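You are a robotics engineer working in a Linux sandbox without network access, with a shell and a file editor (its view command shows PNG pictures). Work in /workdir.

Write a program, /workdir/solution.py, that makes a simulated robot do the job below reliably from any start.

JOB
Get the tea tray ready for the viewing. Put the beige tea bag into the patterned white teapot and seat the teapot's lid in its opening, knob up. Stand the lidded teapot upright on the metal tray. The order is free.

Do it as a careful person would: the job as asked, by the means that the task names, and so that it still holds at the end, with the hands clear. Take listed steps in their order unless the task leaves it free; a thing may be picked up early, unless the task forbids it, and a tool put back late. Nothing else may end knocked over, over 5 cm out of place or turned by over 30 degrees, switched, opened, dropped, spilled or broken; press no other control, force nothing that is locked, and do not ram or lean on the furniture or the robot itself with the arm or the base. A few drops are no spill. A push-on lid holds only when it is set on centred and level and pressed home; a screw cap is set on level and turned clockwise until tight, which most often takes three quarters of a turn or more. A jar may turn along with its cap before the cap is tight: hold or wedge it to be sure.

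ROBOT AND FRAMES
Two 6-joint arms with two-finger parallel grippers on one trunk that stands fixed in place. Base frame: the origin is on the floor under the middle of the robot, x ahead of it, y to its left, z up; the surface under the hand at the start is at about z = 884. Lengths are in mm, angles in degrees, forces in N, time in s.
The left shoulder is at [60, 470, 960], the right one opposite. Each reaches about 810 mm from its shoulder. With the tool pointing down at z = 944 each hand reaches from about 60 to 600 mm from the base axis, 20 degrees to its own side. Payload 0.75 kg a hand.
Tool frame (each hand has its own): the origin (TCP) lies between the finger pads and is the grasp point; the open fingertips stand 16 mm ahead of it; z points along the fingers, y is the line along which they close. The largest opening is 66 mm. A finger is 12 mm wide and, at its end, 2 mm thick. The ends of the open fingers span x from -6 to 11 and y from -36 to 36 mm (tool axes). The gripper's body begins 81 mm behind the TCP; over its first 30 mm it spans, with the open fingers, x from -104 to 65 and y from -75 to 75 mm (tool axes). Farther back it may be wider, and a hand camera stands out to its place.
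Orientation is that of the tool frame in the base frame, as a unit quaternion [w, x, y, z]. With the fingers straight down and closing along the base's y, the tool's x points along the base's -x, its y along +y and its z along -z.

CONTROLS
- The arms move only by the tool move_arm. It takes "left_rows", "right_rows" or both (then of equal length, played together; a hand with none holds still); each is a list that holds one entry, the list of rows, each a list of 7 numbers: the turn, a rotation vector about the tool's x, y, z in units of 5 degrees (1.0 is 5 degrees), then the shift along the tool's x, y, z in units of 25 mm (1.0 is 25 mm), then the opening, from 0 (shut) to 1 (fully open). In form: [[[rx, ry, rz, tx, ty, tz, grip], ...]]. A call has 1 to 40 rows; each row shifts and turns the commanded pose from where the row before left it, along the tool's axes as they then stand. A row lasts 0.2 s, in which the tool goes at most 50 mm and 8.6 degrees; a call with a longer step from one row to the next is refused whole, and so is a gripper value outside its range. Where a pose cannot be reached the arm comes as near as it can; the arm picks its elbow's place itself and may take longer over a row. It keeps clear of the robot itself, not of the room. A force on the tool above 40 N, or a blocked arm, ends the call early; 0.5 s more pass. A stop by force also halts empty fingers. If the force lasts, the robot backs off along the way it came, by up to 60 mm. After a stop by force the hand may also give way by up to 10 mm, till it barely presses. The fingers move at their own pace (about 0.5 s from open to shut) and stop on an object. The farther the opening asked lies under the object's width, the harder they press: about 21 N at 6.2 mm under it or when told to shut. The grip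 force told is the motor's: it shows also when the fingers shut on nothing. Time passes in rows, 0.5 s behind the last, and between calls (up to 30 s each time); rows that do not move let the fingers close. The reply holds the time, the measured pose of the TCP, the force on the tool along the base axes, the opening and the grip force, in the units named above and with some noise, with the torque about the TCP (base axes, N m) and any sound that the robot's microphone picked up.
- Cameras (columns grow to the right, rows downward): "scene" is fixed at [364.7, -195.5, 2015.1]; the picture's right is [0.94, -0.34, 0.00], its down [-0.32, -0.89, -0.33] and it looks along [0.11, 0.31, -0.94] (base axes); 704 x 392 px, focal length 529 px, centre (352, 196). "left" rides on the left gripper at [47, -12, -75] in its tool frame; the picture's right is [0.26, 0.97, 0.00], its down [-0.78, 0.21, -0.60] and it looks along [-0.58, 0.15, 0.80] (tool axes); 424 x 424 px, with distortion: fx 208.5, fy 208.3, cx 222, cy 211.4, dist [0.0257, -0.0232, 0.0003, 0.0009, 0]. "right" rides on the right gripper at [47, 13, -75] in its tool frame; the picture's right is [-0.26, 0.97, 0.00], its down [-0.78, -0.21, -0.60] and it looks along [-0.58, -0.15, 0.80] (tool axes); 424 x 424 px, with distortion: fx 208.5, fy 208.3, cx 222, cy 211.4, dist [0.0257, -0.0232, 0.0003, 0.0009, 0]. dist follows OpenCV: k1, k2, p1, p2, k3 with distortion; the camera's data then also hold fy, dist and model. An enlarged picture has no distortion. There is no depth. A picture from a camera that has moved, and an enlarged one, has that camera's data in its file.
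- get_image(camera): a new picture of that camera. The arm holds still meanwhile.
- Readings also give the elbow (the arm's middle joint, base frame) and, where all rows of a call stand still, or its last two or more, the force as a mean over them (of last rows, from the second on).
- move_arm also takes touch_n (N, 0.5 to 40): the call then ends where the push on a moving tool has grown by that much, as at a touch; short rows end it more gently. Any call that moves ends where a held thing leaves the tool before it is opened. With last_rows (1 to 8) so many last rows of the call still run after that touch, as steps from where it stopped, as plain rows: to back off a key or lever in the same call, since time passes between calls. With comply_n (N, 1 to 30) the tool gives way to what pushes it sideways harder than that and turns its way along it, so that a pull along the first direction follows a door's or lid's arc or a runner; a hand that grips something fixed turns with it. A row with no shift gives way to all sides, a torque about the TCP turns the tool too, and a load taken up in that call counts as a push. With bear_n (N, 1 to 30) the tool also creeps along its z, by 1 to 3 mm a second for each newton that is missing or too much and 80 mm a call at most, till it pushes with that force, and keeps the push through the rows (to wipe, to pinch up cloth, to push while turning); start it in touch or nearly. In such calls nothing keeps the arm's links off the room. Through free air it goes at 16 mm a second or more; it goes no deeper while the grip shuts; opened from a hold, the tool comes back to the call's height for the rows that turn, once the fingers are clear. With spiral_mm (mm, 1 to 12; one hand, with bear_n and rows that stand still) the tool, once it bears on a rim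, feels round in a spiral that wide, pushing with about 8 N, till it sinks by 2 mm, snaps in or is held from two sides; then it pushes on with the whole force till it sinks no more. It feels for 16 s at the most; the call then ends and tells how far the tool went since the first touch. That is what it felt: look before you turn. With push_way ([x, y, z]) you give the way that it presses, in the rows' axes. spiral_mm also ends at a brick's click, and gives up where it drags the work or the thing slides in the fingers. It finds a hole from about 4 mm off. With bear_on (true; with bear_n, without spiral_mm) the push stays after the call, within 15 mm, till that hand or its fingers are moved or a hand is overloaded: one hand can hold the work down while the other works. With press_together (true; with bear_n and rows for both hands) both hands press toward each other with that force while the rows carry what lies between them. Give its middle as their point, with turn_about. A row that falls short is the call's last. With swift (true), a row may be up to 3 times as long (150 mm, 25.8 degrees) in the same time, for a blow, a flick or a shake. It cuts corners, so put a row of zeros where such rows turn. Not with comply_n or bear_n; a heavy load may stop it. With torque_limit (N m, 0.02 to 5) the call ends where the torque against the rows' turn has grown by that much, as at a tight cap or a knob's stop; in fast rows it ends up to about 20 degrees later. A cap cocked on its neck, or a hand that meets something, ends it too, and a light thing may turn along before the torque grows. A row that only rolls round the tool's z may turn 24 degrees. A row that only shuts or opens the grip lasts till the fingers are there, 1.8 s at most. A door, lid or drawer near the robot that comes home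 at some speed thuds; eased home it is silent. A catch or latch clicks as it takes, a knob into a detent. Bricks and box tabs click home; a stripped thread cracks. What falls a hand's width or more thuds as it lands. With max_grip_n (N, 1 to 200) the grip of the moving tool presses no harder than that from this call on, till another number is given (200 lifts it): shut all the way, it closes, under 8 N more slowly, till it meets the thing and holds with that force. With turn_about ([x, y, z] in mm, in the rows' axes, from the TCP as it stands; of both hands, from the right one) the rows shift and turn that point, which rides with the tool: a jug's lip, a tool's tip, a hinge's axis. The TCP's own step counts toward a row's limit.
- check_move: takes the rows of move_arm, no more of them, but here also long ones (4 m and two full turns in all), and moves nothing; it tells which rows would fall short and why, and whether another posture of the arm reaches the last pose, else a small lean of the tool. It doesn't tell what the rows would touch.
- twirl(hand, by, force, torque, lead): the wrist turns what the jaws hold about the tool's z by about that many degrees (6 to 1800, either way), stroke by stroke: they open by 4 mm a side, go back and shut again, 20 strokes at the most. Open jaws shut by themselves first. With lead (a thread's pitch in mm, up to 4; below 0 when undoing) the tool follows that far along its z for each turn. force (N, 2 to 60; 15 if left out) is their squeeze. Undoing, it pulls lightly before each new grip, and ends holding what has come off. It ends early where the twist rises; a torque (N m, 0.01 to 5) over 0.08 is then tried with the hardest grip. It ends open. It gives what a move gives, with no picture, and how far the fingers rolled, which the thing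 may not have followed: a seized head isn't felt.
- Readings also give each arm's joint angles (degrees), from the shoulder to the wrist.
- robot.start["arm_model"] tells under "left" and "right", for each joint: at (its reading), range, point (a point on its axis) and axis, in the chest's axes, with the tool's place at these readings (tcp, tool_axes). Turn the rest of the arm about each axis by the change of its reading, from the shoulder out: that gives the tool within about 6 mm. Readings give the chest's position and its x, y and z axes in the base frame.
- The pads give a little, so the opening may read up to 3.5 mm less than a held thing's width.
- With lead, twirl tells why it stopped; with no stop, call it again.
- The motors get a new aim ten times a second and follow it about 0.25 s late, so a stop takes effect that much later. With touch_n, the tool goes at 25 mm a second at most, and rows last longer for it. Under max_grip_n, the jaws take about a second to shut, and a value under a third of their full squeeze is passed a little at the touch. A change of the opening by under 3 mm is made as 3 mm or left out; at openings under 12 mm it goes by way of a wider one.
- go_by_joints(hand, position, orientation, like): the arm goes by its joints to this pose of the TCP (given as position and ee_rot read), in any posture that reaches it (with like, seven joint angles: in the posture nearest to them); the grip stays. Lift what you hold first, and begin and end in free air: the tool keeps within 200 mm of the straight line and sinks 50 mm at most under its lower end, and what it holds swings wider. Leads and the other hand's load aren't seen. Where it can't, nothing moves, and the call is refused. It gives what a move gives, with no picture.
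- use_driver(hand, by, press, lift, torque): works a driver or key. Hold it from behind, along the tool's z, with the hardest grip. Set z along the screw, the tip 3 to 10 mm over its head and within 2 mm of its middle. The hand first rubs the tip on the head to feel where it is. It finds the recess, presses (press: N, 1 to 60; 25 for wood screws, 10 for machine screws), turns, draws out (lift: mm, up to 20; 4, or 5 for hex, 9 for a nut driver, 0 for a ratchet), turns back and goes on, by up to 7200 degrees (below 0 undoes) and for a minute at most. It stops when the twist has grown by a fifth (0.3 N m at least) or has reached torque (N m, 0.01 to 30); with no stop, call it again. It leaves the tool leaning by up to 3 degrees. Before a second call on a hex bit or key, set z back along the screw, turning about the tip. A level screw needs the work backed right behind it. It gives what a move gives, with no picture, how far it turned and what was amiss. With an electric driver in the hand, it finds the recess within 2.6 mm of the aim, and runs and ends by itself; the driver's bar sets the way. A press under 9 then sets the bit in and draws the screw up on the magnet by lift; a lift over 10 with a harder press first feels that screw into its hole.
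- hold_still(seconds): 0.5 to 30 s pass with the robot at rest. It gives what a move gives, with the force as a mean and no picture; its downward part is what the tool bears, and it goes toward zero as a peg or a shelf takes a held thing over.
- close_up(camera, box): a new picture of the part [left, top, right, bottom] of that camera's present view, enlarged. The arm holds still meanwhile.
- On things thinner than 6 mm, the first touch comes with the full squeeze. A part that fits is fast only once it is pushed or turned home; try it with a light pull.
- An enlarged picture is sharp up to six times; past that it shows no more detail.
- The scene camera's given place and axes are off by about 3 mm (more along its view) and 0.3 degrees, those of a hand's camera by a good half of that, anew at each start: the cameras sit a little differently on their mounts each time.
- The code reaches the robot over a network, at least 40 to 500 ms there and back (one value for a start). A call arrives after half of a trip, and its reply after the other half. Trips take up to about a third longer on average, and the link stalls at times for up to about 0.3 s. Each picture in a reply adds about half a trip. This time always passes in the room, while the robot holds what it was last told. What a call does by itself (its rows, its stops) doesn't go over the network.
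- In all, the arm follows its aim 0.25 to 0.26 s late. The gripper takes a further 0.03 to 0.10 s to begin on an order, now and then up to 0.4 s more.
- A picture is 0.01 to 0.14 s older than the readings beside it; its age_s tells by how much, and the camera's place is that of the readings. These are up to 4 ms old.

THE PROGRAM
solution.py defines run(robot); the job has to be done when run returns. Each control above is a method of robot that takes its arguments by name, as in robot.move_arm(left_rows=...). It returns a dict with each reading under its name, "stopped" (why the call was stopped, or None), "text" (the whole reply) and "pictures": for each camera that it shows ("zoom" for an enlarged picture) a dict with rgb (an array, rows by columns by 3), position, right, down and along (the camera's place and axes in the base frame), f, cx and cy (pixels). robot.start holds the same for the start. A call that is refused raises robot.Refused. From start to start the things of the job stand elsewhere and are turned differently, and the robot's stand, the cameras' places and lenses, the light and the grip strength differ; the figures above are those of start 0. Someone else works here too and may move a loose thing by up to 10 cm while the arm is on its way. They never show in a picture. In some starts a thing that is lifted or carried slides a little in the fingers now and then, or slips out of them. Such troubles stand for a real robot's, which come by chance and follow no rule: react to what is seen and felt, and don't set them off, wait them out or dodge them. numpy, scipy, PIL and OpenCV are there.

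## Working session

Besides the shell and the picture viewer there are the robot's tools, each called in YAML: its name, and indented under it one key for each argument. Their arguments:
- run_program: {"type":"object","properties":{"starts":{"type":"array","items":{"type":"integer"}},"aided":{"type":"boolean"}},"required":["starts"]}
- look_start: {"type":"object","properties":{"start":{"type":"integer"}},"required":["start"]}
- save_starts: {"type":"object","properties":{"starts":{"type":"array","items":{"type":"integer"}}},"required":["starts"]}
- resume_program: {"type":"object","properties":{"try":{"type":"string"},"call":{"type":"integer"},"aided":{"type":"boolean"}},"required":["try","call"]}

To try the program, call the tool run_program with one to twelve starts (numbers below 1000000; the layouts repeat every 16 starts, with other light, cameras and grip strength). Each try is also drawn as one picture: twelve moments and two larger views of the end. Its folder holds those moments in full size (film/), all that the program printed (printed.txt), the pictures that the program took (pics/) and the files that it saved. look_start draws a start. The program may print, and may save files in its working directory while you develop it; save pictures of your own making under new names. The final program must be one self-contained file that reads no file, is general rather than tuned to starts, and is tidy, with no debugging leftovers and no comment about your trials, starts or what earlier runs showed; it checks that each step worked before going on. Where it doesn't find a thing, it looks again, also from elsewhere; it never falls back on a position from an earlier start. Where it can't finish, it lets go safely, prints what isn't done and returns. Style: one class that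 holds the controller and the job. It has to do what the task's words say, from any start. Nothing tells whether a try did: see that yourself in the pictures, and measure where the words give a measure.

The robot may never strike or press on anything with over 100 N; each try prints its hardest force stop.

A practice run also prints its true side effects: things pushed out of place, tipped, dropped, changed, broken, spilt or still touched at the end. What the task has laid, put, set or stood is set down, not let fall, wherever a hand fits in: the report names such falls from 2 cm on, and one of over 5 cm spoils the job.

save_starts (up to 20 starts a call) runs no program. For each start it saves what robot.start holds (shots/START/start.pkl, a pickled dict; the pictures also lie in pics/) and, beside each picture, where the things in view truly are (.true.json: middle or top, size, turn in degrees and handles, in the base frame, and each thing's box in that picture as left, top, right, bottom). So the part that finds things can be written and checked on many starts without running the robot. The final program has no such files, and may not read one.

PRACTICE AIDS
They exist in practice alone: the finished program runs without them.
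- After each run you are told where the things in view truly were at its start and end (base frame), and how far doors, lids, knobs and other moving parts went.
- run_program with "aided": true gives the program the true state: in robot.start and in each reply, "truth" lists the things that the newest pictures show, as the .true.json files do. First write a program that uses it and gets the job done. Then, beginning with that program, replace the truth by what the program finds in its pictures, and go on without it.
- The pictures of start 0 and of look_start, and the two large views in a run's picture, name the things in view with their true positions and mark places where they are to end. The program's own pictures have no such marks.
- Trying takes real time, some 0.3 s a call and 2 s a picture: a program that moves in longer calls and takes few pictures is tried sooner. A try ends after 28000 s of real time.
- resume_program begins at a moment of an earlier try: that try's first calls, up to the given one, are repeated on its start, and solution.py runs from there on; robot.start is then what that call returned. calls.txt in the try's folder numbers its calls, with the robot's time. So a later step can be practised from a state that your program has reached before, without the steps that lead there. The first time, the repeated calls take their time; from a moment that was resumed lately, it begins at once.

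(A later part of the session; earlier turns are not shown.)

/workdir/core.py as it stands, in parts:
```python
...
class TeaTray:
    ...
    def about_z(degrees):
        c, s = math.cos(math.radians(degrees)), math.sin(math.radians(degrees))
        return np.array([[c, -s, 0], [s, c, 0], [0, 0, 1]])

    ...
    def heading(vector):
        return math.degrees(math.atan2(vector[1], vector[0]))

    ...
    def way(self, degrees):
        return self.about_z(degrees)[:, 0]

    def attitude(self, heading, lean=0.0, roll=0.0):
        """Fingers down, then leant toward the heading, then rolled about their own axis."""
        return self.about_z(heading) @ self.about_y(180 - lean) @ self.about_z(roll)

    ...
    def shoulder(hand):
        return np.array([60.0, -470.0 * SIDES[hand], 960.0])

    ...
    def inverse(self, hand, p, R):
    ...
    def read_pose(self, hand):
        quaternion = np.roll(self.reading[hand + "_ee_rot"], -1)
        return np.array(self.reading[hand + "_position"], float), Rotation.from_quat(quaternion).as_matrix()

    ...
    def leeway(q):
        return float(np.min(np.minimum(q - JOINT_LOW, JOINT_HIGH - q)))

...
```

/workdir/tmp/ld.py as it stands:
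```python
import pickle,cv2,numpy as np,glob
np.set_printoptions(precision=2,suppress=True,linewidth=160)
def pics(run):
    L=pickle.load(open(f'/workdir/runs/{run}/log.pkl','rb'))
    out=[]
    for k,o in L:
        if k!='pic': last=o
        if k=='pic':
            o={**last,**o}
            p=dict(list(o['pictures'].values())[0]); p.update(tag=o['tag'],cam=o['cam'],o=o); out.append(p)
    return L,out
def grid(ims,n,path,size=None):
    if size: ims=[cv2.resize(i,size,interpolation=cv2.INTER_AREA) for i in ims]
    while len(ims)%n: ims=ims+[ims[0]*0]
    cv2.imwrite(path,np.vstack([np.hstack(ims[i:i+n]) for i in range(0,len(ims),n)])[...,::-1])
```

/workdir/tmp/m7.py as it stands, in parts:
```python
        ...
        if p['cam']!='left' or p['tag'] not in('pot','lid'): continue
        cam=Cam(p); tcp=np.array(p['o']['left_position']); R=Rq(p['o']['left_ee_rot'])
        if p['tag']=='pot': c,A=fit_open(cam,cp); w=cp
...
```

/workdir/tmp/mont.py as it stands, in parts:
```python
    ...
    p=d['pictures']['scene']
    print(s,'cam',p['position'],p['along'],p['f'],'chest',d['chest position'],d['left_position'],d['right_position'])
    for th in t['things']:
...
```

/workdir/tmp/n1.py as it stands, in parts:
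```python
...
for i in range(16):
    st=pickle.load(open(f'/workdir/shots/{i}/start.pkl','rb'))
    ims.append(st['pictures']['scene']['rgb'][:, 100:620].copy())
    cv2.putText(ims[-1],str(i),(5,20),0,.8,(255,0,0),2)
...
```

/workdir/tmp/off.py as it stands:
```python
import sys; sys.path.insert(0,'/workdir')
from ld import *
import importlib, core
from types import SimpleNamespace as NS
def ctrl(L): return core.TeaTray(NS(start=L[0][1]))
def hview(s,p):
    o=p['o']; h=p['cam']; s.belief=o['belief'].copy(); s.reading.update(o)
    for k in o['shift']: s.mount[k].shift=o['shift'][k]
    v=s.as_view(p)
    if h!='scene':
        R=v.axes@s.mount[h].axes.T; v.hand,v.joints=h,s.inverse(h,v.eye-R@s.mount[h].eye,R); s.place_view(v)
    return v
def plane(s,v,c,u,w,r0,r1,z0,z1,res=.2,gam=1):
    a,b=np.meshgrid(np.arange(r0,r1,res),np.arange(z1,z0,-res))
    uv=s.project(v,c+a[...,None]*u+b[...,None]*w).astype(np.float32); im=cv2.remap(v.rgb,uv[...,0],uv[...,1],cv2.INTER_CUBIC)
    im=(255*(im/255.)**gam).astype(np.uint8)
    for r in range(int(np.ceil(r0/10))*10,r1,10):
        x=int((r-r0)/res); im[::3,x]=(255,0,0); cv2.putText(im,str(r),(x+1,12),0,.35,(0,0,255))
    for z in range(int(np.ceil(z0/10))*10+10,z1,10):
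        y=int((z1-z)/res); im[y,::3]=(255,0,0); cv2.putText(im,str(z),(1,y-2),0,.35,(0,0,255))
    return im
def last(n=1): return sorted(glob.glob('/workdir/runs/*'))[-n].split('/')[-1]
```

View /workdir/tmp/a.png

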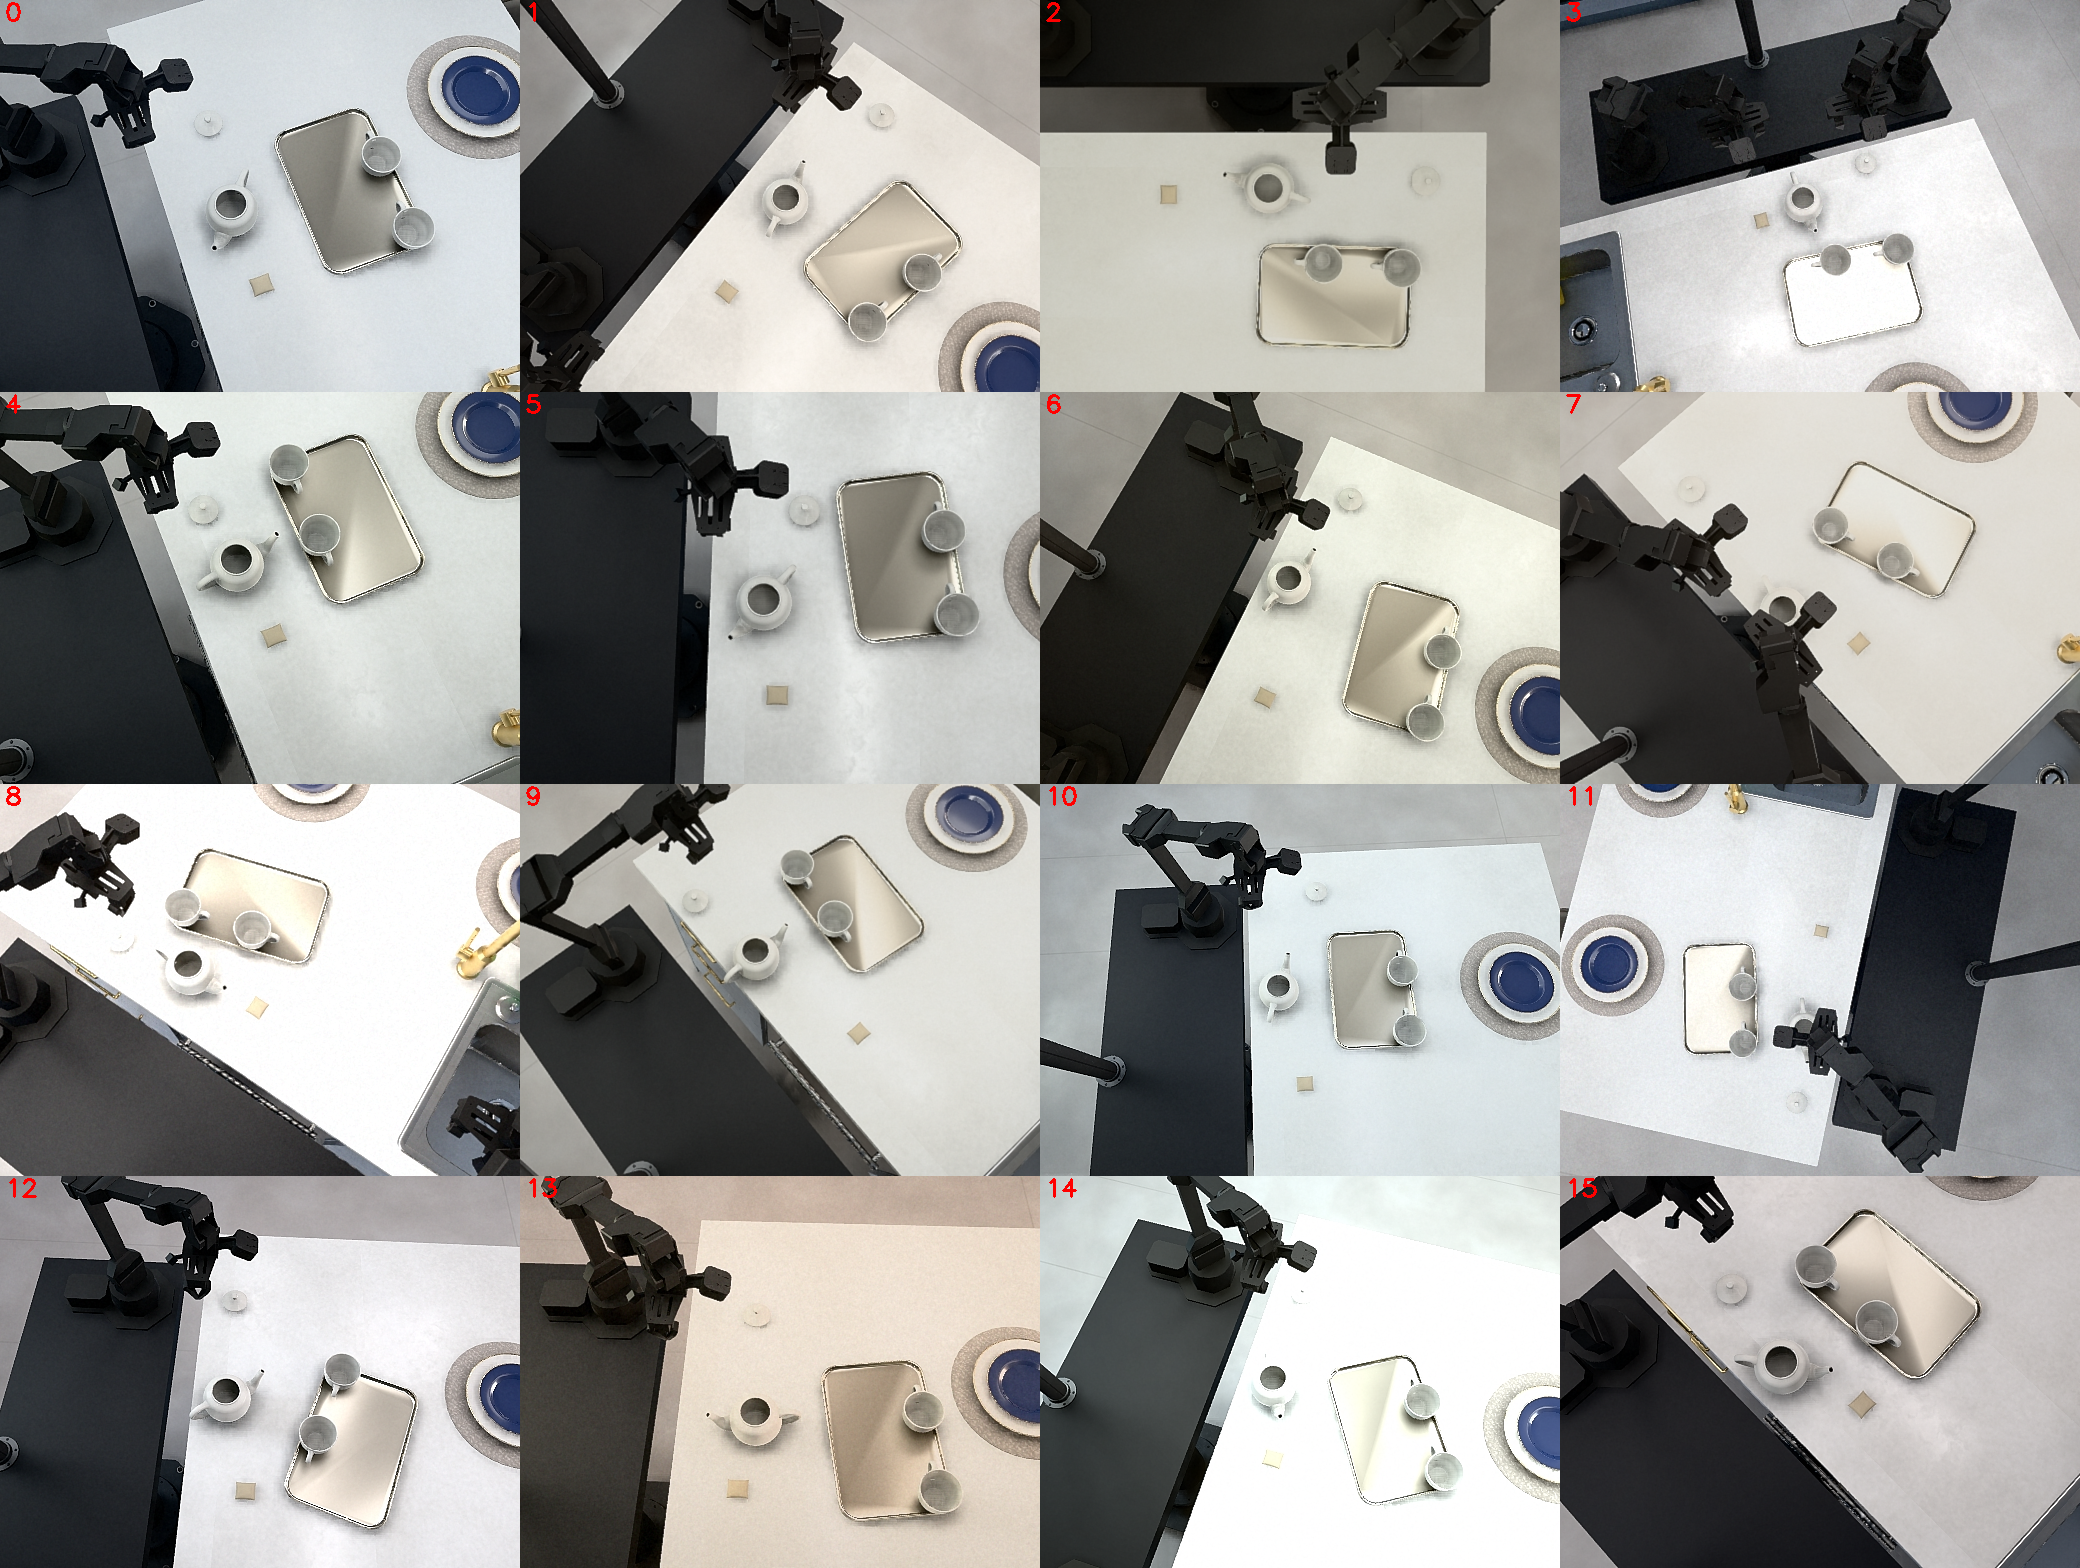

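```bash
cd /workdir && cat > tmp/n2.py <<'EOF'
import json,glob
for i in range(16):
    T={}
    for f in glob.glob(f'/workdir/shots/{i}/pics/*.true.json'):
        for t in json.load(open(f))['things']:
            T.setdefault(t['name'],[]).append(t)
    def g(n,k): 
        return [t.get(k) for t in T.get(n,[{}])][0]
    print(i,'bag',g('tea bag','centre'),'pot',g('teapot','centre'),g('teapot','yaw'),'lid',g('teapot lid','centre'),'tray',g('tea tray','top'),g('tea tray','yaw'),[ (t['centre']) for t in T.get('teacup',[])], [k for k in T if k not in('tea bag','teapot','teapot lid','tea tray','teacup')])
EOF
python tmp/n2.py; cat runs/008_start8/printed.txt | tail -30; ls runs/008_start8
```

```text
0 bag [450.0, -20.0, 890.0] pot [440.0, 143.0, 932.0] 51.0 lid [464.0, 381.0, 901.0] tray [707.0, 120.0, 889.0] 90.0 [] []
1 bag [400.0, -220.0, 890.0] pot [381.0, 41.0, 932.0] -79.0 lid [439.0, 389.0, 901.0] tray [652.0, 83.0, 889.0] 79.0 [] []
2 bag [450.0, -170.0, 890.0] pot [434.0, 64.0, 932.0] 72.0 lid [419.0, 431.0, 901.0] tray [689.0, 216.0, 889.0] -92.0 [[603.0, 177.0, 920.0], [613.0, 352.0, 920.0], [603.0, 177.0, 920.0], [613.0, 352.0, 920.0], [603.0, 177.0, 920.0], [613.0, 352.0, 920.0]] []
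3 bag [400.0, -120.0, 890.0] pot [397.0, 12.0, 932.0] -175.0 lid [311.0, 235.0, 901.0] tray [666.0, 75.0, 889.0] -94.0 [[596.0, 213.0, 920.0], [578.0, 40.0, 920.0], [596.0, 213.0, 920.0], [578.0, 40.0, 920.0], [596.0, 213.0, 920.0], [578.0, 40.0, 920.0]] []
4 bag [400.0, 30.0, 890.0] pot [385.0, 194.0, 932.0] -169.0 lid [364.0, 352.0, 901.0] tray [652.0, 216.0, 889.0] -90.0 [[572.0, 349.0, 920.0], [567.0, 174.0, 920.0], [572.0, 349.0, 920.0], [567.0, 174.0, 920.0], [572.0, 349.0, 920.0], [567.0, 174.0, 920.0]] []
5 bag [400.0, -120.0, 890.0] pot [368.0, 64.0, 932.0] 50.0 lid [453.0, 276.0, 901.0] tray [659.0, 178.0, 889.0] 98.0 [] []
6 bag [400.0, -120.0, 890.0] pot [334.0, 170.0, 932.0] -106.0 lid [383.0, 465.0, 901.0] tray [673.0, 122.0, 889.0] 98.0 [] []
7 bag [400.0, -220.0, 890.0] pot [318.0, -43.0, 932.0] 77.0 lid [356.0, 352.0, 901.0] tray [664.0, -76.0, 889.0] -71.0 [[544.0, 23.0, 920.0], [598.0, -144.0, 920.0], [544.0, 23.0, 920.0], [598.0, -144.0, 920.0], [544.0, 23.0, 920.0], [598.0, -144.0, 920.0]] []
8 bag [350.0, -20.0, 890.0] pot [328.0, 147.0, 932.0] 90.0 lid [309.0, 354.0, 901.0] tray [562.0, 139.0, 889.0] -74.0 [[449.0, 246.0, 920.0], [492.0, 76.0, 920.0], [449.0, 246.0, 920.0], [492.0, 76.0, 920.0], [449.0, 246.0, 920.0], [492.0, 76.0, 920.0]] []
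9 bag [400.0, -70.0, 890.0] pot [328.0, 227.0, 932.0] -178.0 lid [311.0, 465.0, 901.0] tray [626.0, 199.0, 889.0] -96.0 [[561.0, 340.0, 920.0], [537.0, 167.0, 920.0], [561.0, 340.0, 920.0], [537.0, 167.0, 920.0], [561.0, 340.0, 920.0], [537.0, 167.0, 920.0]] []
10 bag [350.0, -70.0, 890.0] pot [292.0, 191.0, 932.0] -109.0 lid [425.0, 526.0, 901.0] tray [562.0, 196.0, 889.0] 90.0 [] []
11 bag [350.0, -20.0, 890.0] pot [335.0, 306.0, 932.0] -73.0 lid [311.0, 542.0, 901.0] tray [627.0, 267.0, 889.0] -75.0 [[516.0, 376.0, 920.0], [556.0, 205.0, 920.0], [516.0, 376.0, 920.0], [556.0, 205.0, 920.0], [516.0, 376.0, 920.0], [556.0, 205.0, 920.0]] []
12 bag [400.0, -70.0, 890.0] pot [346.0, 139.0, 932.0] -146.0 lid [341.0, 441.0, 901.0] tray [648.0, 58.0, 889.0] -109.0 [[614.0, 210.0, 920.0], [555.0, 45.0, 920.0], [614.0, 210.0, 920.0], [555.0, 45.0, 920.0], [614.0, 210.0, 920.0], [555.0, 45.0, 920.0]] []
13 bag [400.0, -20.0, 890.0] pot [430.0, 121.0, 932.0] 6.0 lid [421.0, 416.0, 901.0] tray [713.0, 108.0, 889.0] 97.0 [] []
14 bag [400.0, -20.0, 890.0] pot [351.0, 148.0, 932.0] 117.0 lid [342.0, 452.0, 901.0] tray [653.0, 140.0, 889.0] 119.0 [] []
15 bag [350.0, -20.0, 890.0] pot [284.0, 145.0, 932.0] 127.0 lid [328.0, 357.0, 901.0] tray [567.0, 111.0, 889.0] -87.0 [[481.0, 240.0, 920.0], [484.0, 66.0, 920.0], [481.0, 240.0, 920.0], [484.0, 66.0, 920.0], [481.0, 240.0, 920.0], [484.0, 66.0, 920.0]] ['top island drawer']
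shut pot [323.0, 206.0, 933.0] 91.0 tilt 0 [885.0, 981.0]
up left true [ 326.3  275.2 1005.2] F [13.6, -5.8, -0.7] w 7.6 26.2
up pot [322.0, 207.0, 986.0] 88.0 tilt 9 [922.0, 1051.0]
4s pot [321.0, 207.0, 986.0] 88.0 tilt 9 [922.0, 1051.0]
down left true [329.2 275.2 953.8] F [2.1, 1.9, 8.3] w 7.6 25.9
left pot [328.0, 210.0, 932.0] 84.0 tilt 0 [885.0, 980.0]
--- grip 60 40 40 q [  14.3   -1.4  125.6   43.4   62.4 -109.2]
shut left true [335.2 278.8 937.9] F [3.2, 2.3, 5.8] w 6.3 26.4
shut pot [321.0, 206.0, 933.0] 82.0 tilt 1 [884.0, 982.0]
up left true [334.4 279.4 999.4] F [0.5, 0.4, -12.4] w 6.3 26.0
up pot [321.0, 207.0, 994.0] 82.0 tilt 1 [944.0, 1043.0]
4s pot [321.0, 207.0, 995.0] 82.0 tilt 2 [946.0, 1045.0]
down left true [334.2 279.2 942.9] F [2.1, 0.2, 4.7] w 6.3 26.4
left pot [321.0, 208.0, 932.0] 82.0 tilt 0 [885.0, 980.0]
--- grip 58 38 55 q [   7.8    4.1  129.    58.2   69.9 -128.2]
shut left true [331.4 279.  934.7] F [-0.6, -0.1, -4.6] w 7.6 25.8
shut pot [318.0, 203.0, 933.0] 83.0 tilt 0 [885.0, 981.0]
up left true [331.4 279.7 995.2] F [3.2, -1.1, -10.4] w 7.6 26.1
up pot [317.0, 205.0, 983.0] 82.0 tilt 7 [923.0, 1043.0]
4s pot [320.0, 223.0, 944.0] 81.0 tilt 36 [845.0, 1044.0]
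down left true [329.4 277.4 939.6] F [3.4, 3.2, 6.9] w 7.6 26.2
left pot [315.0, 202.0, 932.0] 76.0 tilt 0 [885.0, 980.0]
--- grip 62 45 15 q [ 30.4  -1.  114.9  12.6  65.1 -82.1]
shut left true [330.4 265.7 945.3] F [-1.2, 3.5, 5.4] w 13.1 26.5
shut pot [314.0, 200.0, 932.0] 79.0 tilt 0 [885.0, 980.0]
up left true [ 331.4  266.6 1006.7] F [13.1, -8.8, -1.8] w 7.6 25.9
up pot [314.0, 205.0, 976.0] 75.0 tilt 19 [896.0, 1056.0]
4s pot [313.0, 206.0, 976.0] 75.0 tilt 19 [896.0, 1056.0]
down left true [332.7 263.2 958.1] F [3.3, 1.5, 12.8] w 7.4 25.3
left pot [316.0, 201.0, 932.0] 72.0 tilt 0 [885.0, 980.0]
calls.txt
film
film.png
log.pkl
pics
printed.txt
solution.py
```

save_starts:
  starts: [16,17,18,19,20,21,22,23,24,25,26,27,28,29,30,31,32,33,34,35]

```text
shots/16: start.pkl, pics/000_scene.true.json, pics/000_right.true.json, pics/000_left.true.json
shots/17: start.pkl, pics/000_scene.true.json, pics/000_right.true.json, pics/000_left.true.json
shots/18: start.pkl, pics/000_scene.true.json, pics/000_right.true.json, pics/000_left.true.json
shots/19: start.pkl, pics/000_scene.true.json, pics/000_right.true.json, pics/000_left.true.json
shots/20: start.pkl, pics/000_scene.true.json, pics/000_right.true.json, pics/000_left.true.json
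shots/21: start.pkl, pics/000_scene.true.json, pics/000_right.true.json, pics/000_left.true.json
shots/22: start.pkl, pics/000_scene.true.json, pics/000_right.true.json, pics/000_left.true.json
shots/23: start.pkl, pics/000_scene.true.json, pics/000_right.true.json, pics/000_left.true.json
shots/24: start.pkl, pics/000_scene.true.json, pics/000_right.true.json, pics/000_left.true.json
shots/25: start.pkl, pics/000_scene.true.json, pics/000_right.true.json, pics/000_left.true.json
shots/26: start.pkl, pics/000_scene.true.json, pics/000_right.true.json, pics/000_left.true.json
shots/27: start.pkl, pics/000_scene.true.json, pics/000_right.true.json, pics/000_left.true.json
shots/28: start.pkl, pics/000_scene.true.json, pics/000_right.true.json, pics/000_left.true.json
shots/29: start.pkl, pics/000_scene.true.json, pics/000_right.true.json, pics/000_left.true.json
shots/30: start.pkl, pics/000_scene.true.json, pics/000_right.true.json, pics/000_left.true.json
shots/31: start.pkl, pics/000_scene.true.json, pics/000_right.true.json, pics/000_left.true.json
shots/32: start.pkl, pics/000_scene.true.json, pics/000_right.true.json, pics/000_left.true.json
shots/33: start.pkl, pics/000_scene.true.json, pics/000_right.true.json, pics/000_left.true.json
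shots/34: start.pkl, pics/000_scene.true.json, pics/000_right.true.json, pics/000_left.true.json
shots/35: start.pkl, pics/000_scene.true.json, pics/000_right.true.json, pics/000_left.true.json
```

```bash
cd /workdir
cat > tmp/n3.py <<'EOF'
import sys; sys.path.insert(0,'/workdir/tmp')
from off import *
ims=[]
for i in range(36):
    st=pickle.load(open(f'/workdir/shots/{i}/start.pkl','rb'))
    r=[]
    for c in ('scene','left','right'):
        im=st['pictures'][c]['rgb']; g=im.min(axis=2)
        r.append((int(np.percentile(im.mean(axis=2),80)),round(float((g>=253).mean()),2)))
    print(i,r,st['pictures']['scene']['position'],round(st['pictures']['scene']['f']),st['left_position'],st['right_position'])
    ims.append(st['pictures']['left']['rgb'].copy())
    cv2.putText(ims[-1],str(i),(5,30),0,1.2,(255,0,0),2)
grid(ims,9,'/workdir/tmp/a.png',(220,220))
EOF
python tmp/n3.py
```

```text
0 [(222, 0.0), (252, 0.14), (165, 0.0)] [ 364.7 -195.5 2015.1] 529 [315.2, 275.9, 1167.0] [300.7, -470.4, 1157.9]
1 [(226, 0.0), (221, 0.0), (224, 0.0)] [ 497.3 -171.8 2025.5] 458 [297.5, 193.4, 1167.7] [300.0, -470.3, 1158.2]
2 [(199, 0.0), (233, 0.0), (204, 0.0)] [ 427.6  117.7 2064.1] 500 [296.5, 194.1, 1167.2] [300.5, -470.1, 1158.3]
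3 [(234, 0.03), (223, 0.0), (206, 0.0)] [ 707.3  -43.6 1945.4] 368 [306.0, 179.8, 1166.2] [272.7, -99.3, 1166.7]
4 [(216, 0.0), (220, 0.0), (176, 0.0)] [ 292.8 -102.7 2023.3] 538 [286.8, 305.1, 1168.2] [300.6, -470.2, 1158.8]
5 [(207, 0.0), (218, 0.0), (229, 0.0)] [ 393.4  -93.  2019.5] 538 [296.0, 195.7, 1167.0] [300.7, -470.2, 1157.9]
6 [(222, 0.0), (226, 0.0), (193, 0.0)] [ 463.5  -91.8 2079.8] 458 [270.0, 230.1, 1167.4] [300.4, -470.1, 1158.9]
7 [(218, 0.0), (242, 0.0), (247, 0.0)] [ 317.2 -139.  2063.4] 478 [270.2, 107.5, 1166.7] [267.7, -112.1, 1166.1]
8 [(254, 0.27), (250, 0.08), (240, 0.01)] [ 101.  -181.2 1974.6] 484 [305.4, 286.1, 1167.3] [300.3, -470.1, 1158.3]
9 [(220, 0.0), (220, 0.0), (236, 0.0)] [  91.1 -119.1 2028.4] 482 [315.3, 429.2, 1167.9] [300.3, -469.8, 1158.5]
10 [(225, 0.0), (225, 0.0), (235, 0.0)] [ 305.9 -171.4 2073.6] 422 [239.4, 343.6, 1199.0] [300.5, -470.1, 1158.9]
11 [(233, 0.0), (254, 0.32), (202, 0.0)] [ 332.1  235.9 2115.1] 372 [285.2, 306.1, 1167.8] [300.4, -470.1, 1158.0]
12 [(233, 0.01), (207, 0.0), (231, 0.02)] [ 426.8 -315.3 2027.2] 499 [291.8, 299.9, 1167.7] [301.1, -470.4, 1158.3]
13 [(218, 0.0), (238, 0.0), (235, 0.0)] [ 477.1 -315.8 2009.4] 538 [280.1, 217.1, 1167.2] [300.3, -470.3, 1158.7]
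14 [(255, 0.37), (236, 0.0), (234, 0.01)] [ 512.8 -260.5 2056.1] 485 [291.1, 300.9, 1167.7] [300.4, -470.6, 1159.0]
15 [(198, 0.0), (203, 0.0), (183, 0.0)] [ 159.3  -55.2 2003.6] 538 [333.8, 374.9, 1167.3] [300.7, -470.4, 1158.4]
16 [(253, 0.17), (248, 0.02), (188, 0.0)] [ 544.2   57.  2037.5] 470 [310.1, 281.5, 1167.3] [300.6, -470.2, 1158.2]
17 [(193, 0.0), (230, 0.01), (194, 0.0)] [ 327.   -59.7 2028.1] 356 [258.7, 132.8, 1167.2] [300.1, -470.2, 1158.0]
18 [(222, 0.0), (233, 0.0), (240, 0.04)] [ 423.8   74.  2068. ] 374 [278.5, 219.0, 1196.1] [300.6, -470.1, 1158.4]
19 [(235, 0.0), (233, 0.01), (253, 0.17)] [ 571.7  324.  1949.6] 526 [307.0, 178.4, 1166.6] [271.9, -101.4, 1166.7]
20 [(214, 0.0), (214, 0.0), (225, 0.05)] [ 205.3 -127.8 2002.2] 538 [274.4, 356.9, 1167.9] [300.4, -470.3, 1158.9]
21 [(218, 0.0), (212, 0.0), (249, 0.11)] [ 251.6  -81.8 1999.1] 441 [277.8, 220.7, 1167.7] [300.8, -470.2, 1158.1]
22 [(231, 0.0), (225, 0.0), (234, 0.0)] [ 505.7 -113.4 2075.6] 424 [276.8, 314.3, 1167.5] [300.5, -470.1, 1158.8]
23 [(193, 0.0), (207, 0.0), (217, 0.0)] [ 480.7    6.7 2090.4] 315 [264.7, 120.1, 1166.6] [267.3, -114.3, 1166.3]
24 [(229, 0.0), (237, 0.0), (197, 0.0)] [ 744.5  -56.7 1964.1] 422 [325.9, 354.5, 1167.6] [300.5, -469.9, 1158.1]
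25 [(248, 0.0), (238, 0.0), (239, 0.0)] [ 433.4 -217.9 2065.7] 501 [259.0, 328.9, 1167.9] [300.1, -469.7, 1158.6]
26 [(201, 0.0), (216, 0.0), (212, 0.0)] [ 368.6 -228.  2061.1] 474 [341.4, 393.6, 1167.7] [300.5, -469.9, 1158.9]
27 [(209, 0.0), (233, 0.0), (195, 0.0)] [ 389.   276.4 2111.8] 491 [294.6, 369.0, 1210.0] [300.4, -470.1, 1158.2]
28 [(242, 0.0), (250, 0.09), (208, 0.0)] [ 389.1 -357.4 2009.6] 529 [295.3, 297.0, 1167.9] [300.9, -470.4, 1158.2]
29 [(216, 0.0), (206, 0.0), (210, 0.0)] [ 350.  -290.1 2005.8] 525 [312.1, 279.4, 1167.5] [300.4, -470.0, 1158.9]
30 [(202, 0.0), (203, 0.0), (229, 0.02)] [ 564.6 -244.8 2056.7] 452 [293.1, 299.3, 1167.8] [300.5, -470.5, 1159.1]
31 [(199, 0.0), (233, 0.0), (235, 0.0)] [ 526.1   63.6 2007.5] 392 [286.3, 305.7, 1167.4] [300.7, -470.3, 1158.3]
32 [(206, 0.0), (234, 0.0), (180, 0.0)] [ 461.6  189.2 2016. ] 455 [285.9, 209.7, 1166.8] [300.7, -470.4, 1158.0]
33 [(225, 0.0), (244, 0.05), (252, 0.12)] [ 499.2    0.9 2006.3] 341 [297.5, 193.0, 1167.5] [276.5, -89.2, 1166.2]
34 [(230, 0.0), (250, 0.06), (233, 0.01)] [ 424.1  306.9 2022.1] 442 [314.3, 276.5, 1167.4] [300.6, -470.2, 1158.3]
35 [(233, 0.0), (253, 0.19), (201, 0.0)] [ 580.1 -315.5 1983.9] 488 [262.1, 125.2, 1166.1] [300.5, -470.2, 1158.7]
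```

View /workdir/tmp/a.png

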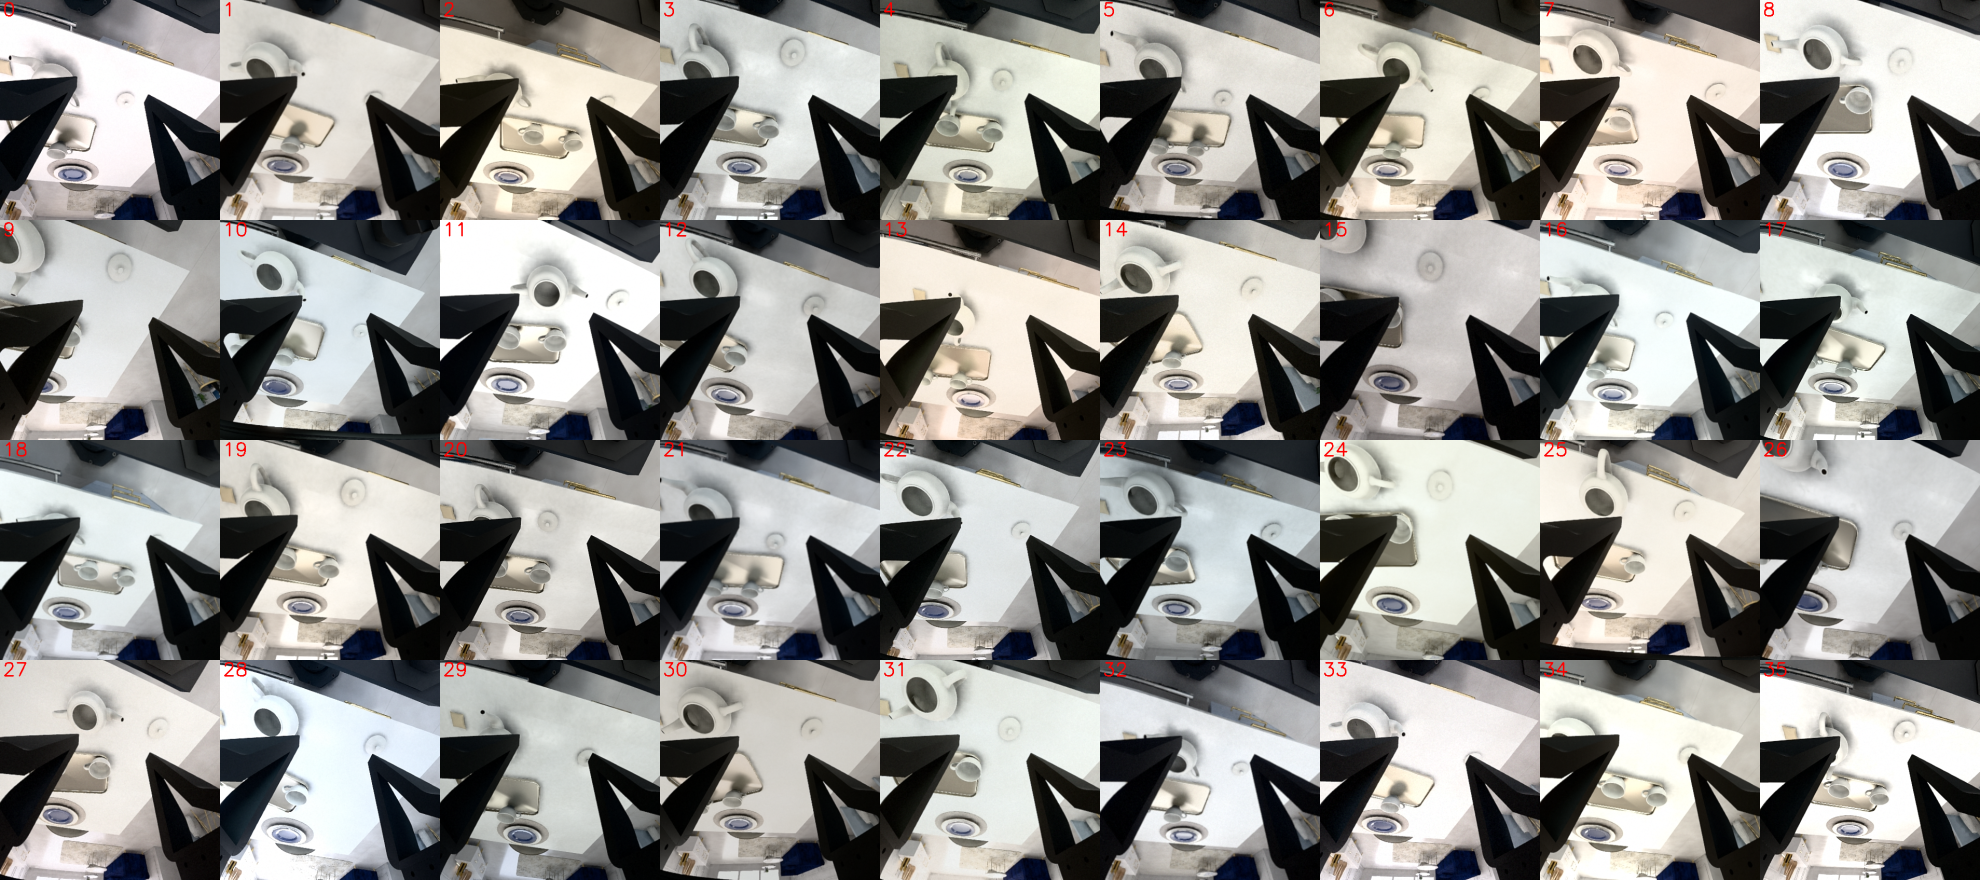

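```bash
cd /workdir && cat > tmp/n2.py <<'EOF'
import json,glob
for i in range(16,36):
    T={}
    for f in glob.glob(f'/workdir/shots/{i}/pics/*.true.json'):
        for t in json.load(open(f))['things']:
            T.setdefault(t['name'],[]).append(t)
    def g(n,k): 
        return [t.get(k) for t in T.get(n,[{}])][0]
    print(i,i%16,'bag',g('tea bag','centre'),'pot',g('teapot','centre'),g('teapot','yaw'),'lid',g('teapot lid','centre'),'tray',g('tea tray','top'),g('tea tray','yaw'),len(T.get('teacup',[])))
EOF
python tmp/n2.py
```

```text
16 0 bag [450.0, -20.0, 890.0] pot [440.0, 143.0, 932.0] 51.0 lid [464.0, 381.0, 901.0] tray [707.0, 120.0, 889.0] 90.0 0
17 1 bag [400.0, -220.0, 890.0] pot [381.0, 41.0, 932.0] -79.0 lid [439.0, 389.0, 901.0] tray [652.0, 83.0, 889.0] 79.0 0
18 2 bag [450.0, -170.0, 890.0] pot [434.0, 64.0, 932.0] 72.0 lid [419.0, 431.0, 901.0] tray [689.0, 216.0, 889.0] -92.0 3
19 3 bag [400.0, -120.0, 890.0] pot [397.0, 12.0, 932.0] -175.0 lid [311.0, 235.0, 901.0] tray [666.0, 75.0, 889.0] -94.0 6
20 4 bag [400.0, 30.0, 890.0] pot [385.0, 194.0, 932.0] -169.0 lid [364.0, 352.0, 901.0] tray [652.0, 216.0, 889.0] -90.0 6
21 5 bag [400.0, -120.0, 890.0] pot [368.0, 64.0, 932.0] 50.0 lid [453.0, 276.0, 901.0] tray [659.0, 178.0, 889.0] 98.0 0
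22 6 bag [400.0, -120.0, 890.0] pot [334.0, 170.0, 932.0] -106.0 lid [383.0, 465.0, 901.0] tray [673.0, 122.0, 889.0] 98.0 0
23 7 bag [400.0, -220.0, 890.0] pot [318.0, -43.0, 932.0] 77.0 lid [356.0, 352.0, 901.0] tray [664.0, -76.0, 889.0] -71.0 6
24 8 bag [350.0, -20.0, 890.0] pot [328.0, 147.0, 932.0] 90.0 lid [309.0, 354.0, 901.0] tray [562.0, 139.0, 889.0] -74.0 6
25 9 bag [400.0, -70.0, 890.0] pot [328.0, 227.0, 932.0] -178.0 lid [311.0, 465.0, 901.0] tray [626.0, 199.0, 889.0] -96.0 6
26 10 bag [350.0, -70.0, 890.0] pot [292.0, 191.0, 932.0] -109.0 lid [425.0, 526.0, 901.0] tray [562.0, 196.0, 889.0] 90.0 3
27 11 bag [350.0, -20.0, 890.0] pot [335.0, 306.0, 932.0] -73.0 lid [311.0, 542.0, 901.0] tray [627.0, 267.0, 889.0] -75.0 6
28 12 bag [400.0, -70.0, 890.0] pot [346.0, 139.0, 932.0] -146.0 lid [341.0, 441.0, 901.0] tray [648.0, 58.0, 889.0] -109.0 6
29 13 bag [400.0, -20.0, 890.0] pot [430.0, 121.0, 932.0] 6.0 lid [421.0, 416.0, 901.0] tray [713.0, 108.0, 889.0] 97.0 0
30 14 bag [400.0, -20.0, 890.0] pot [351.0, 148.0, 932.0] 117.0 lid [342.0, 452.0, 901.0] tray [653.0, 140.0, 889.0] 119.0 0
31 15 bag [350.0, -20.0, 890.0] pot [284.0, 145.0, 932.0] 127.0 lid [328.0, 357.0, 901.0] tray [567.0, 111.0, 889.0] -87.0 6
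32 0 bag [450.0, -20.0, 890.0] pot [440.0, 143.0, 932.0] 51.0 lid [464.0, 381.0, 901.0] tray [707.0, 120.0, 889.0] 90.0 0
33 1 bag [400.0, -220.0, 890.0] pot [381.0, 41.0, 932.0] -79.0 lid [439.0, 389.0, 901.0] tray [652.0, 83.0, 889.0] 79.0 0
34 2 bag [450.0, -170.0, 890.0] pot [434.0, 64.0, 932.0] 72.0 lid [419.0, 431.0, 901.0] tray [689.0, 216.0, 889.0] -92.0 6
35 3 bag [400.0, -120.0, 890.0] pot [397.0, 12.0, 932.0] -175.0 lid [311.0, 235.0, 901.0] tray [666.0, 75.0, 889.0] -94.0 6
```

```bash
cd /workdir && cat > tmp/lay.py <<'EOF'
import sys; sys.path.insert(0,'/workdir/tmp')
from off import *
import json,glob
def layout(i):
    T={}
    for f in glob.glob(f'/workdir/shots/{i}/pics/*.true.json'):
        for t in json.load(open(f))['things']: T.setdefault(t['name'],t)
    w=lambda a:np.array([np.cos(np.radians(a)),np.sin(np.radians(a)),0])
    yaw=T['teapot']['yaw']; ty=T['tea tray']['yaw']; tr=np.array(T['tea tray']['top'])
    cups=[tr+x*w(ty)+y*w(ty+90) for x,y in((-145,-80),(30,-85))]
    return NS(pot=np.r_[T['teapot']['centre'][:2],885]+2.8*w(yaw),yaw=yaw,tray=tr,tray_yaw=ty,cups=cups,lid=np.r_[T['teapot lid']['centre'][:2],885],bag=np.r_[T['tea bag']['centre'][:2],885])
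def fresh(i=0):
    return core.TeaTray(NS(start=pickle.load(open(f'/workdir/shots/{i}/start.pkl','rb'))))
EOF
cat > tmp/n4.py <<'EOF'
from lay import *
s=fresh()
def pose(at,yaw,out,up,lean,side=0,roll=0):
    R=s.attitude(yaw+side+180,lean,roll); return at+out*s.way(yaw+side)+[0,0,up]-R@core.FINGERTIP,R
def lee(h,*a,**k): return s.leeway(s.inverse(h,*pose(*a,**k)))
PR=np.array([[0,0,56],[-70,0,13],[-90,0,8],[88,0,10],[70,22,10],[70,-22,10],[95,22,15],[95,-22,15]])
for LEAN in(40,35):
  for mode in('one',):
    print('lean',LEAN,mode)
    for i in range(16):
        L=layout(i); u=s.way(L.tray_yaw)
        ob=[(c,44) for c in L.cups]+[(c+60*u,10) for c in L.cups]
        if mode=='both': ob+=[(c-60*u,10) for c in L.cups]
        out=[]
        for h in('left','right'):
            best=(-99,)
            for x in range(-120,121,10):
              for y in range(-60,61,10):
                at=L.tray+s.about_z(L.tray_yaw)@[x,y,0]
                d=np.linalg.norm((at-s.shoulder(h))[:2])
                if d>790: continue
                az=s.heading(s.shoulder(h)-at)
                for dy in range(-60,61,10):
                    yaw=az+dy; P=at+np.c_[PR[:,:2],0*PR[:,0]]@s.about_z(yaw).T
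                    cl=min(np.min(np.linalg.norm((P-c)[:,:2],axis=1)-PR[:,2]-r) for c,r in ob)
                    sc=min(cl,min(165-abs(x),105-abs(y))-35)
                    if sc<=best[0]: continue
                    l=min(lee(h,at,yaw,60,40,LEAN),lee(h,at,yaw,60,70,LEAN))
                    sc=min(sc,l*1.5)
                    if sc>best[0]: best=(round(sc),x,y,dy,round(d),round(l))
            out.append((h,best,'start',round(lee(h,L.pot,L.yaw,60,40,LEAN))))
        print(i,out)
EOF
cd tmp && time python n4.py
```

```text
lean 40 one
0 [('left', (30, -30, 40, 20, 716, 25), 'start', 26), ('right', (12, -110, 50, 0, 766, 8), 'start', -16)]
1 [('left', (30, -50, 40, 30, 692, 27), 'start', -15), ('right', (30, -90, 40, -20, 714, 26), 'start', 37)]
2 [('left', (26, 10, 40, -30, 719, 17), 'start', 36), ('right', (-99,), 'start', -15)]
3 [('left', (22, -10, 40, -10, 754, 15), 'start', 34), ('right', (20, 110, 10, -10, 748, 19), 'start', 36)]
4 [('left', (29, 0, 40, -40, 681, 23), 'start', 47), ('right', (-21, 120, -50, -60, 784, -14), 'start', -14)]
5 [('left', (38, -50, 30, -40, 672, 25), 'start', 32), ('right', (10, -120, 60, -10, 762, 8), 'start', -16)]
6 [('left', (32, -40, 30, -30, 707, 23), 'start', 12), ('right', (20, -110, 40, 0, 758, 15), 'start', 22)]
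7 [('left', (20, -110, 40, -20, 742, 14), 'start', 38), ('right', (22, 100, 20, 30, 723, 14), 'start', -17)]
8 [('left', (40, -50, 30, -60, 585, 30), 'start', 37), ('right', (21, 100, 20, 10, 755, 14), 'start', -14)]
9 [('left', (29, 0, 40, -40, 665, 27), 'start', 31), ('right', (6, 120, -20, 0, 768, 7), 'start', -14)]
10 [('left', (40, -50, 30, -50, 573, 39), 'start', 18), ('right', (30, -90, 40, -10, 738, 23), 'start', 21)]
11 [('left', (30, -90, 40, -60, 592, 29), 'start', 14), ('right', (-99,), 'start', -14)]
12 [('left', (18, -10, 30, -20, 744, 13), 'start', 38), ('right', (30, 80, 40, -10, 743, 21), 'start', 31)]
13 [('left', (30, -30, 40, -20, 733, 20), 'start', -14), ('right', (10, -120, 50, 0, 766, 8), 'start', -14)]
14 [('left', (40, -50, 30, -20, 707, 28), 'start', 13), ('right', (10, -120, 60, 0, 765, 9), 'start', -14)]
15 [('left', (34, -50, 30, -60, 617, 23), 'start', 4), ('right', (30, 80, 40, 10, 746, 20), 'start', -14)]
lean 35 one
0 [('left', (30, -30, 40, 20, 716, 20), 'start', 28), ('right', (5, -120, 60, 0, 752, 4), 'start', -14)]
1 [('left', (30, -50, 40, 30, 692, 24), 'start', -14), ('right', (30, -90, 40, -20, 714, 22), 'start', 37)]
2 [('left', (23, 0, 40, -20, 716, 20), 'start', 36), ('right', (-99,), 'start', -14)]
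3 [('left', (11, -10, 20, -10, 736, 14), 'start', 34), ('right', (17, 110, 0, -10, 740, 12), 'start', 36)]
4 [('left', (27, 10, 40, -30, 685, 26), 'start', 46), ('right', (-21, 120, -50, -60, 784, -14), 'start', -14)]
5 [('left', (35, -40, 30, -40, 666, 25), 'start', 33), ('right', (-21, -120, 30, -60, 787, -14), 'start', -14)]
6 [('left', (30, -40, 40, -30, 700, 20), 'start', 16), ('right', (10, -120, 50, -10, 744, 8), 'start', 31)]
7 [('left', (13, -110, 40, -10, 742, 9), 'start', 40), ('right', (17, 110, 0, 30, 702, 18), 'start', -14)]
8 [('left', (40, -50, 30, -60, 585, 30), 'start', 37), ('right', (19, 110, 10, 0, 741, 13), 'start', -14)]
9 [('left', (29, 0, 40, -40, 665, 25), 'start', 33), ('right', (-12, 120, -40, 10, 755, -8), 'start', -14)]
10 [('left', (40, -50, 30, -50, 573, 39), 'start', 22), ('right', (28, -100, 40, 0, 731, 20), 'start', 30)]
11 [('left', (30, -90, 40, -60, 592, 28), 'start', 14), ('right', (-99,), 'start', -14)]
12 [('left', (10, -10, 20, -20, 735, 7), 'start', 40), ('right', (30, 90, 30, 0, 730, 21), 'start', 29)]
13 [('left', (30, -20, 40, -10, 727, 20), 'start', -14), ('right', (-6, -120, 60, 0, 757, -4), 'start', -14)]
14 [('left', (37, -50, 30, -20, 707, 25), 'start', 17), ('right', (-21, -120, 40, -60, 785, -14), 'start', -14)]
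15 [('left', (33, -60, 30, -60, 611, 24), 'start', 11), ('right', (30, 100, 30, 0, 726, 23), 'start', -14)]
real	0m8.003s
user	0m8.094s
sys	0m0.032s
```

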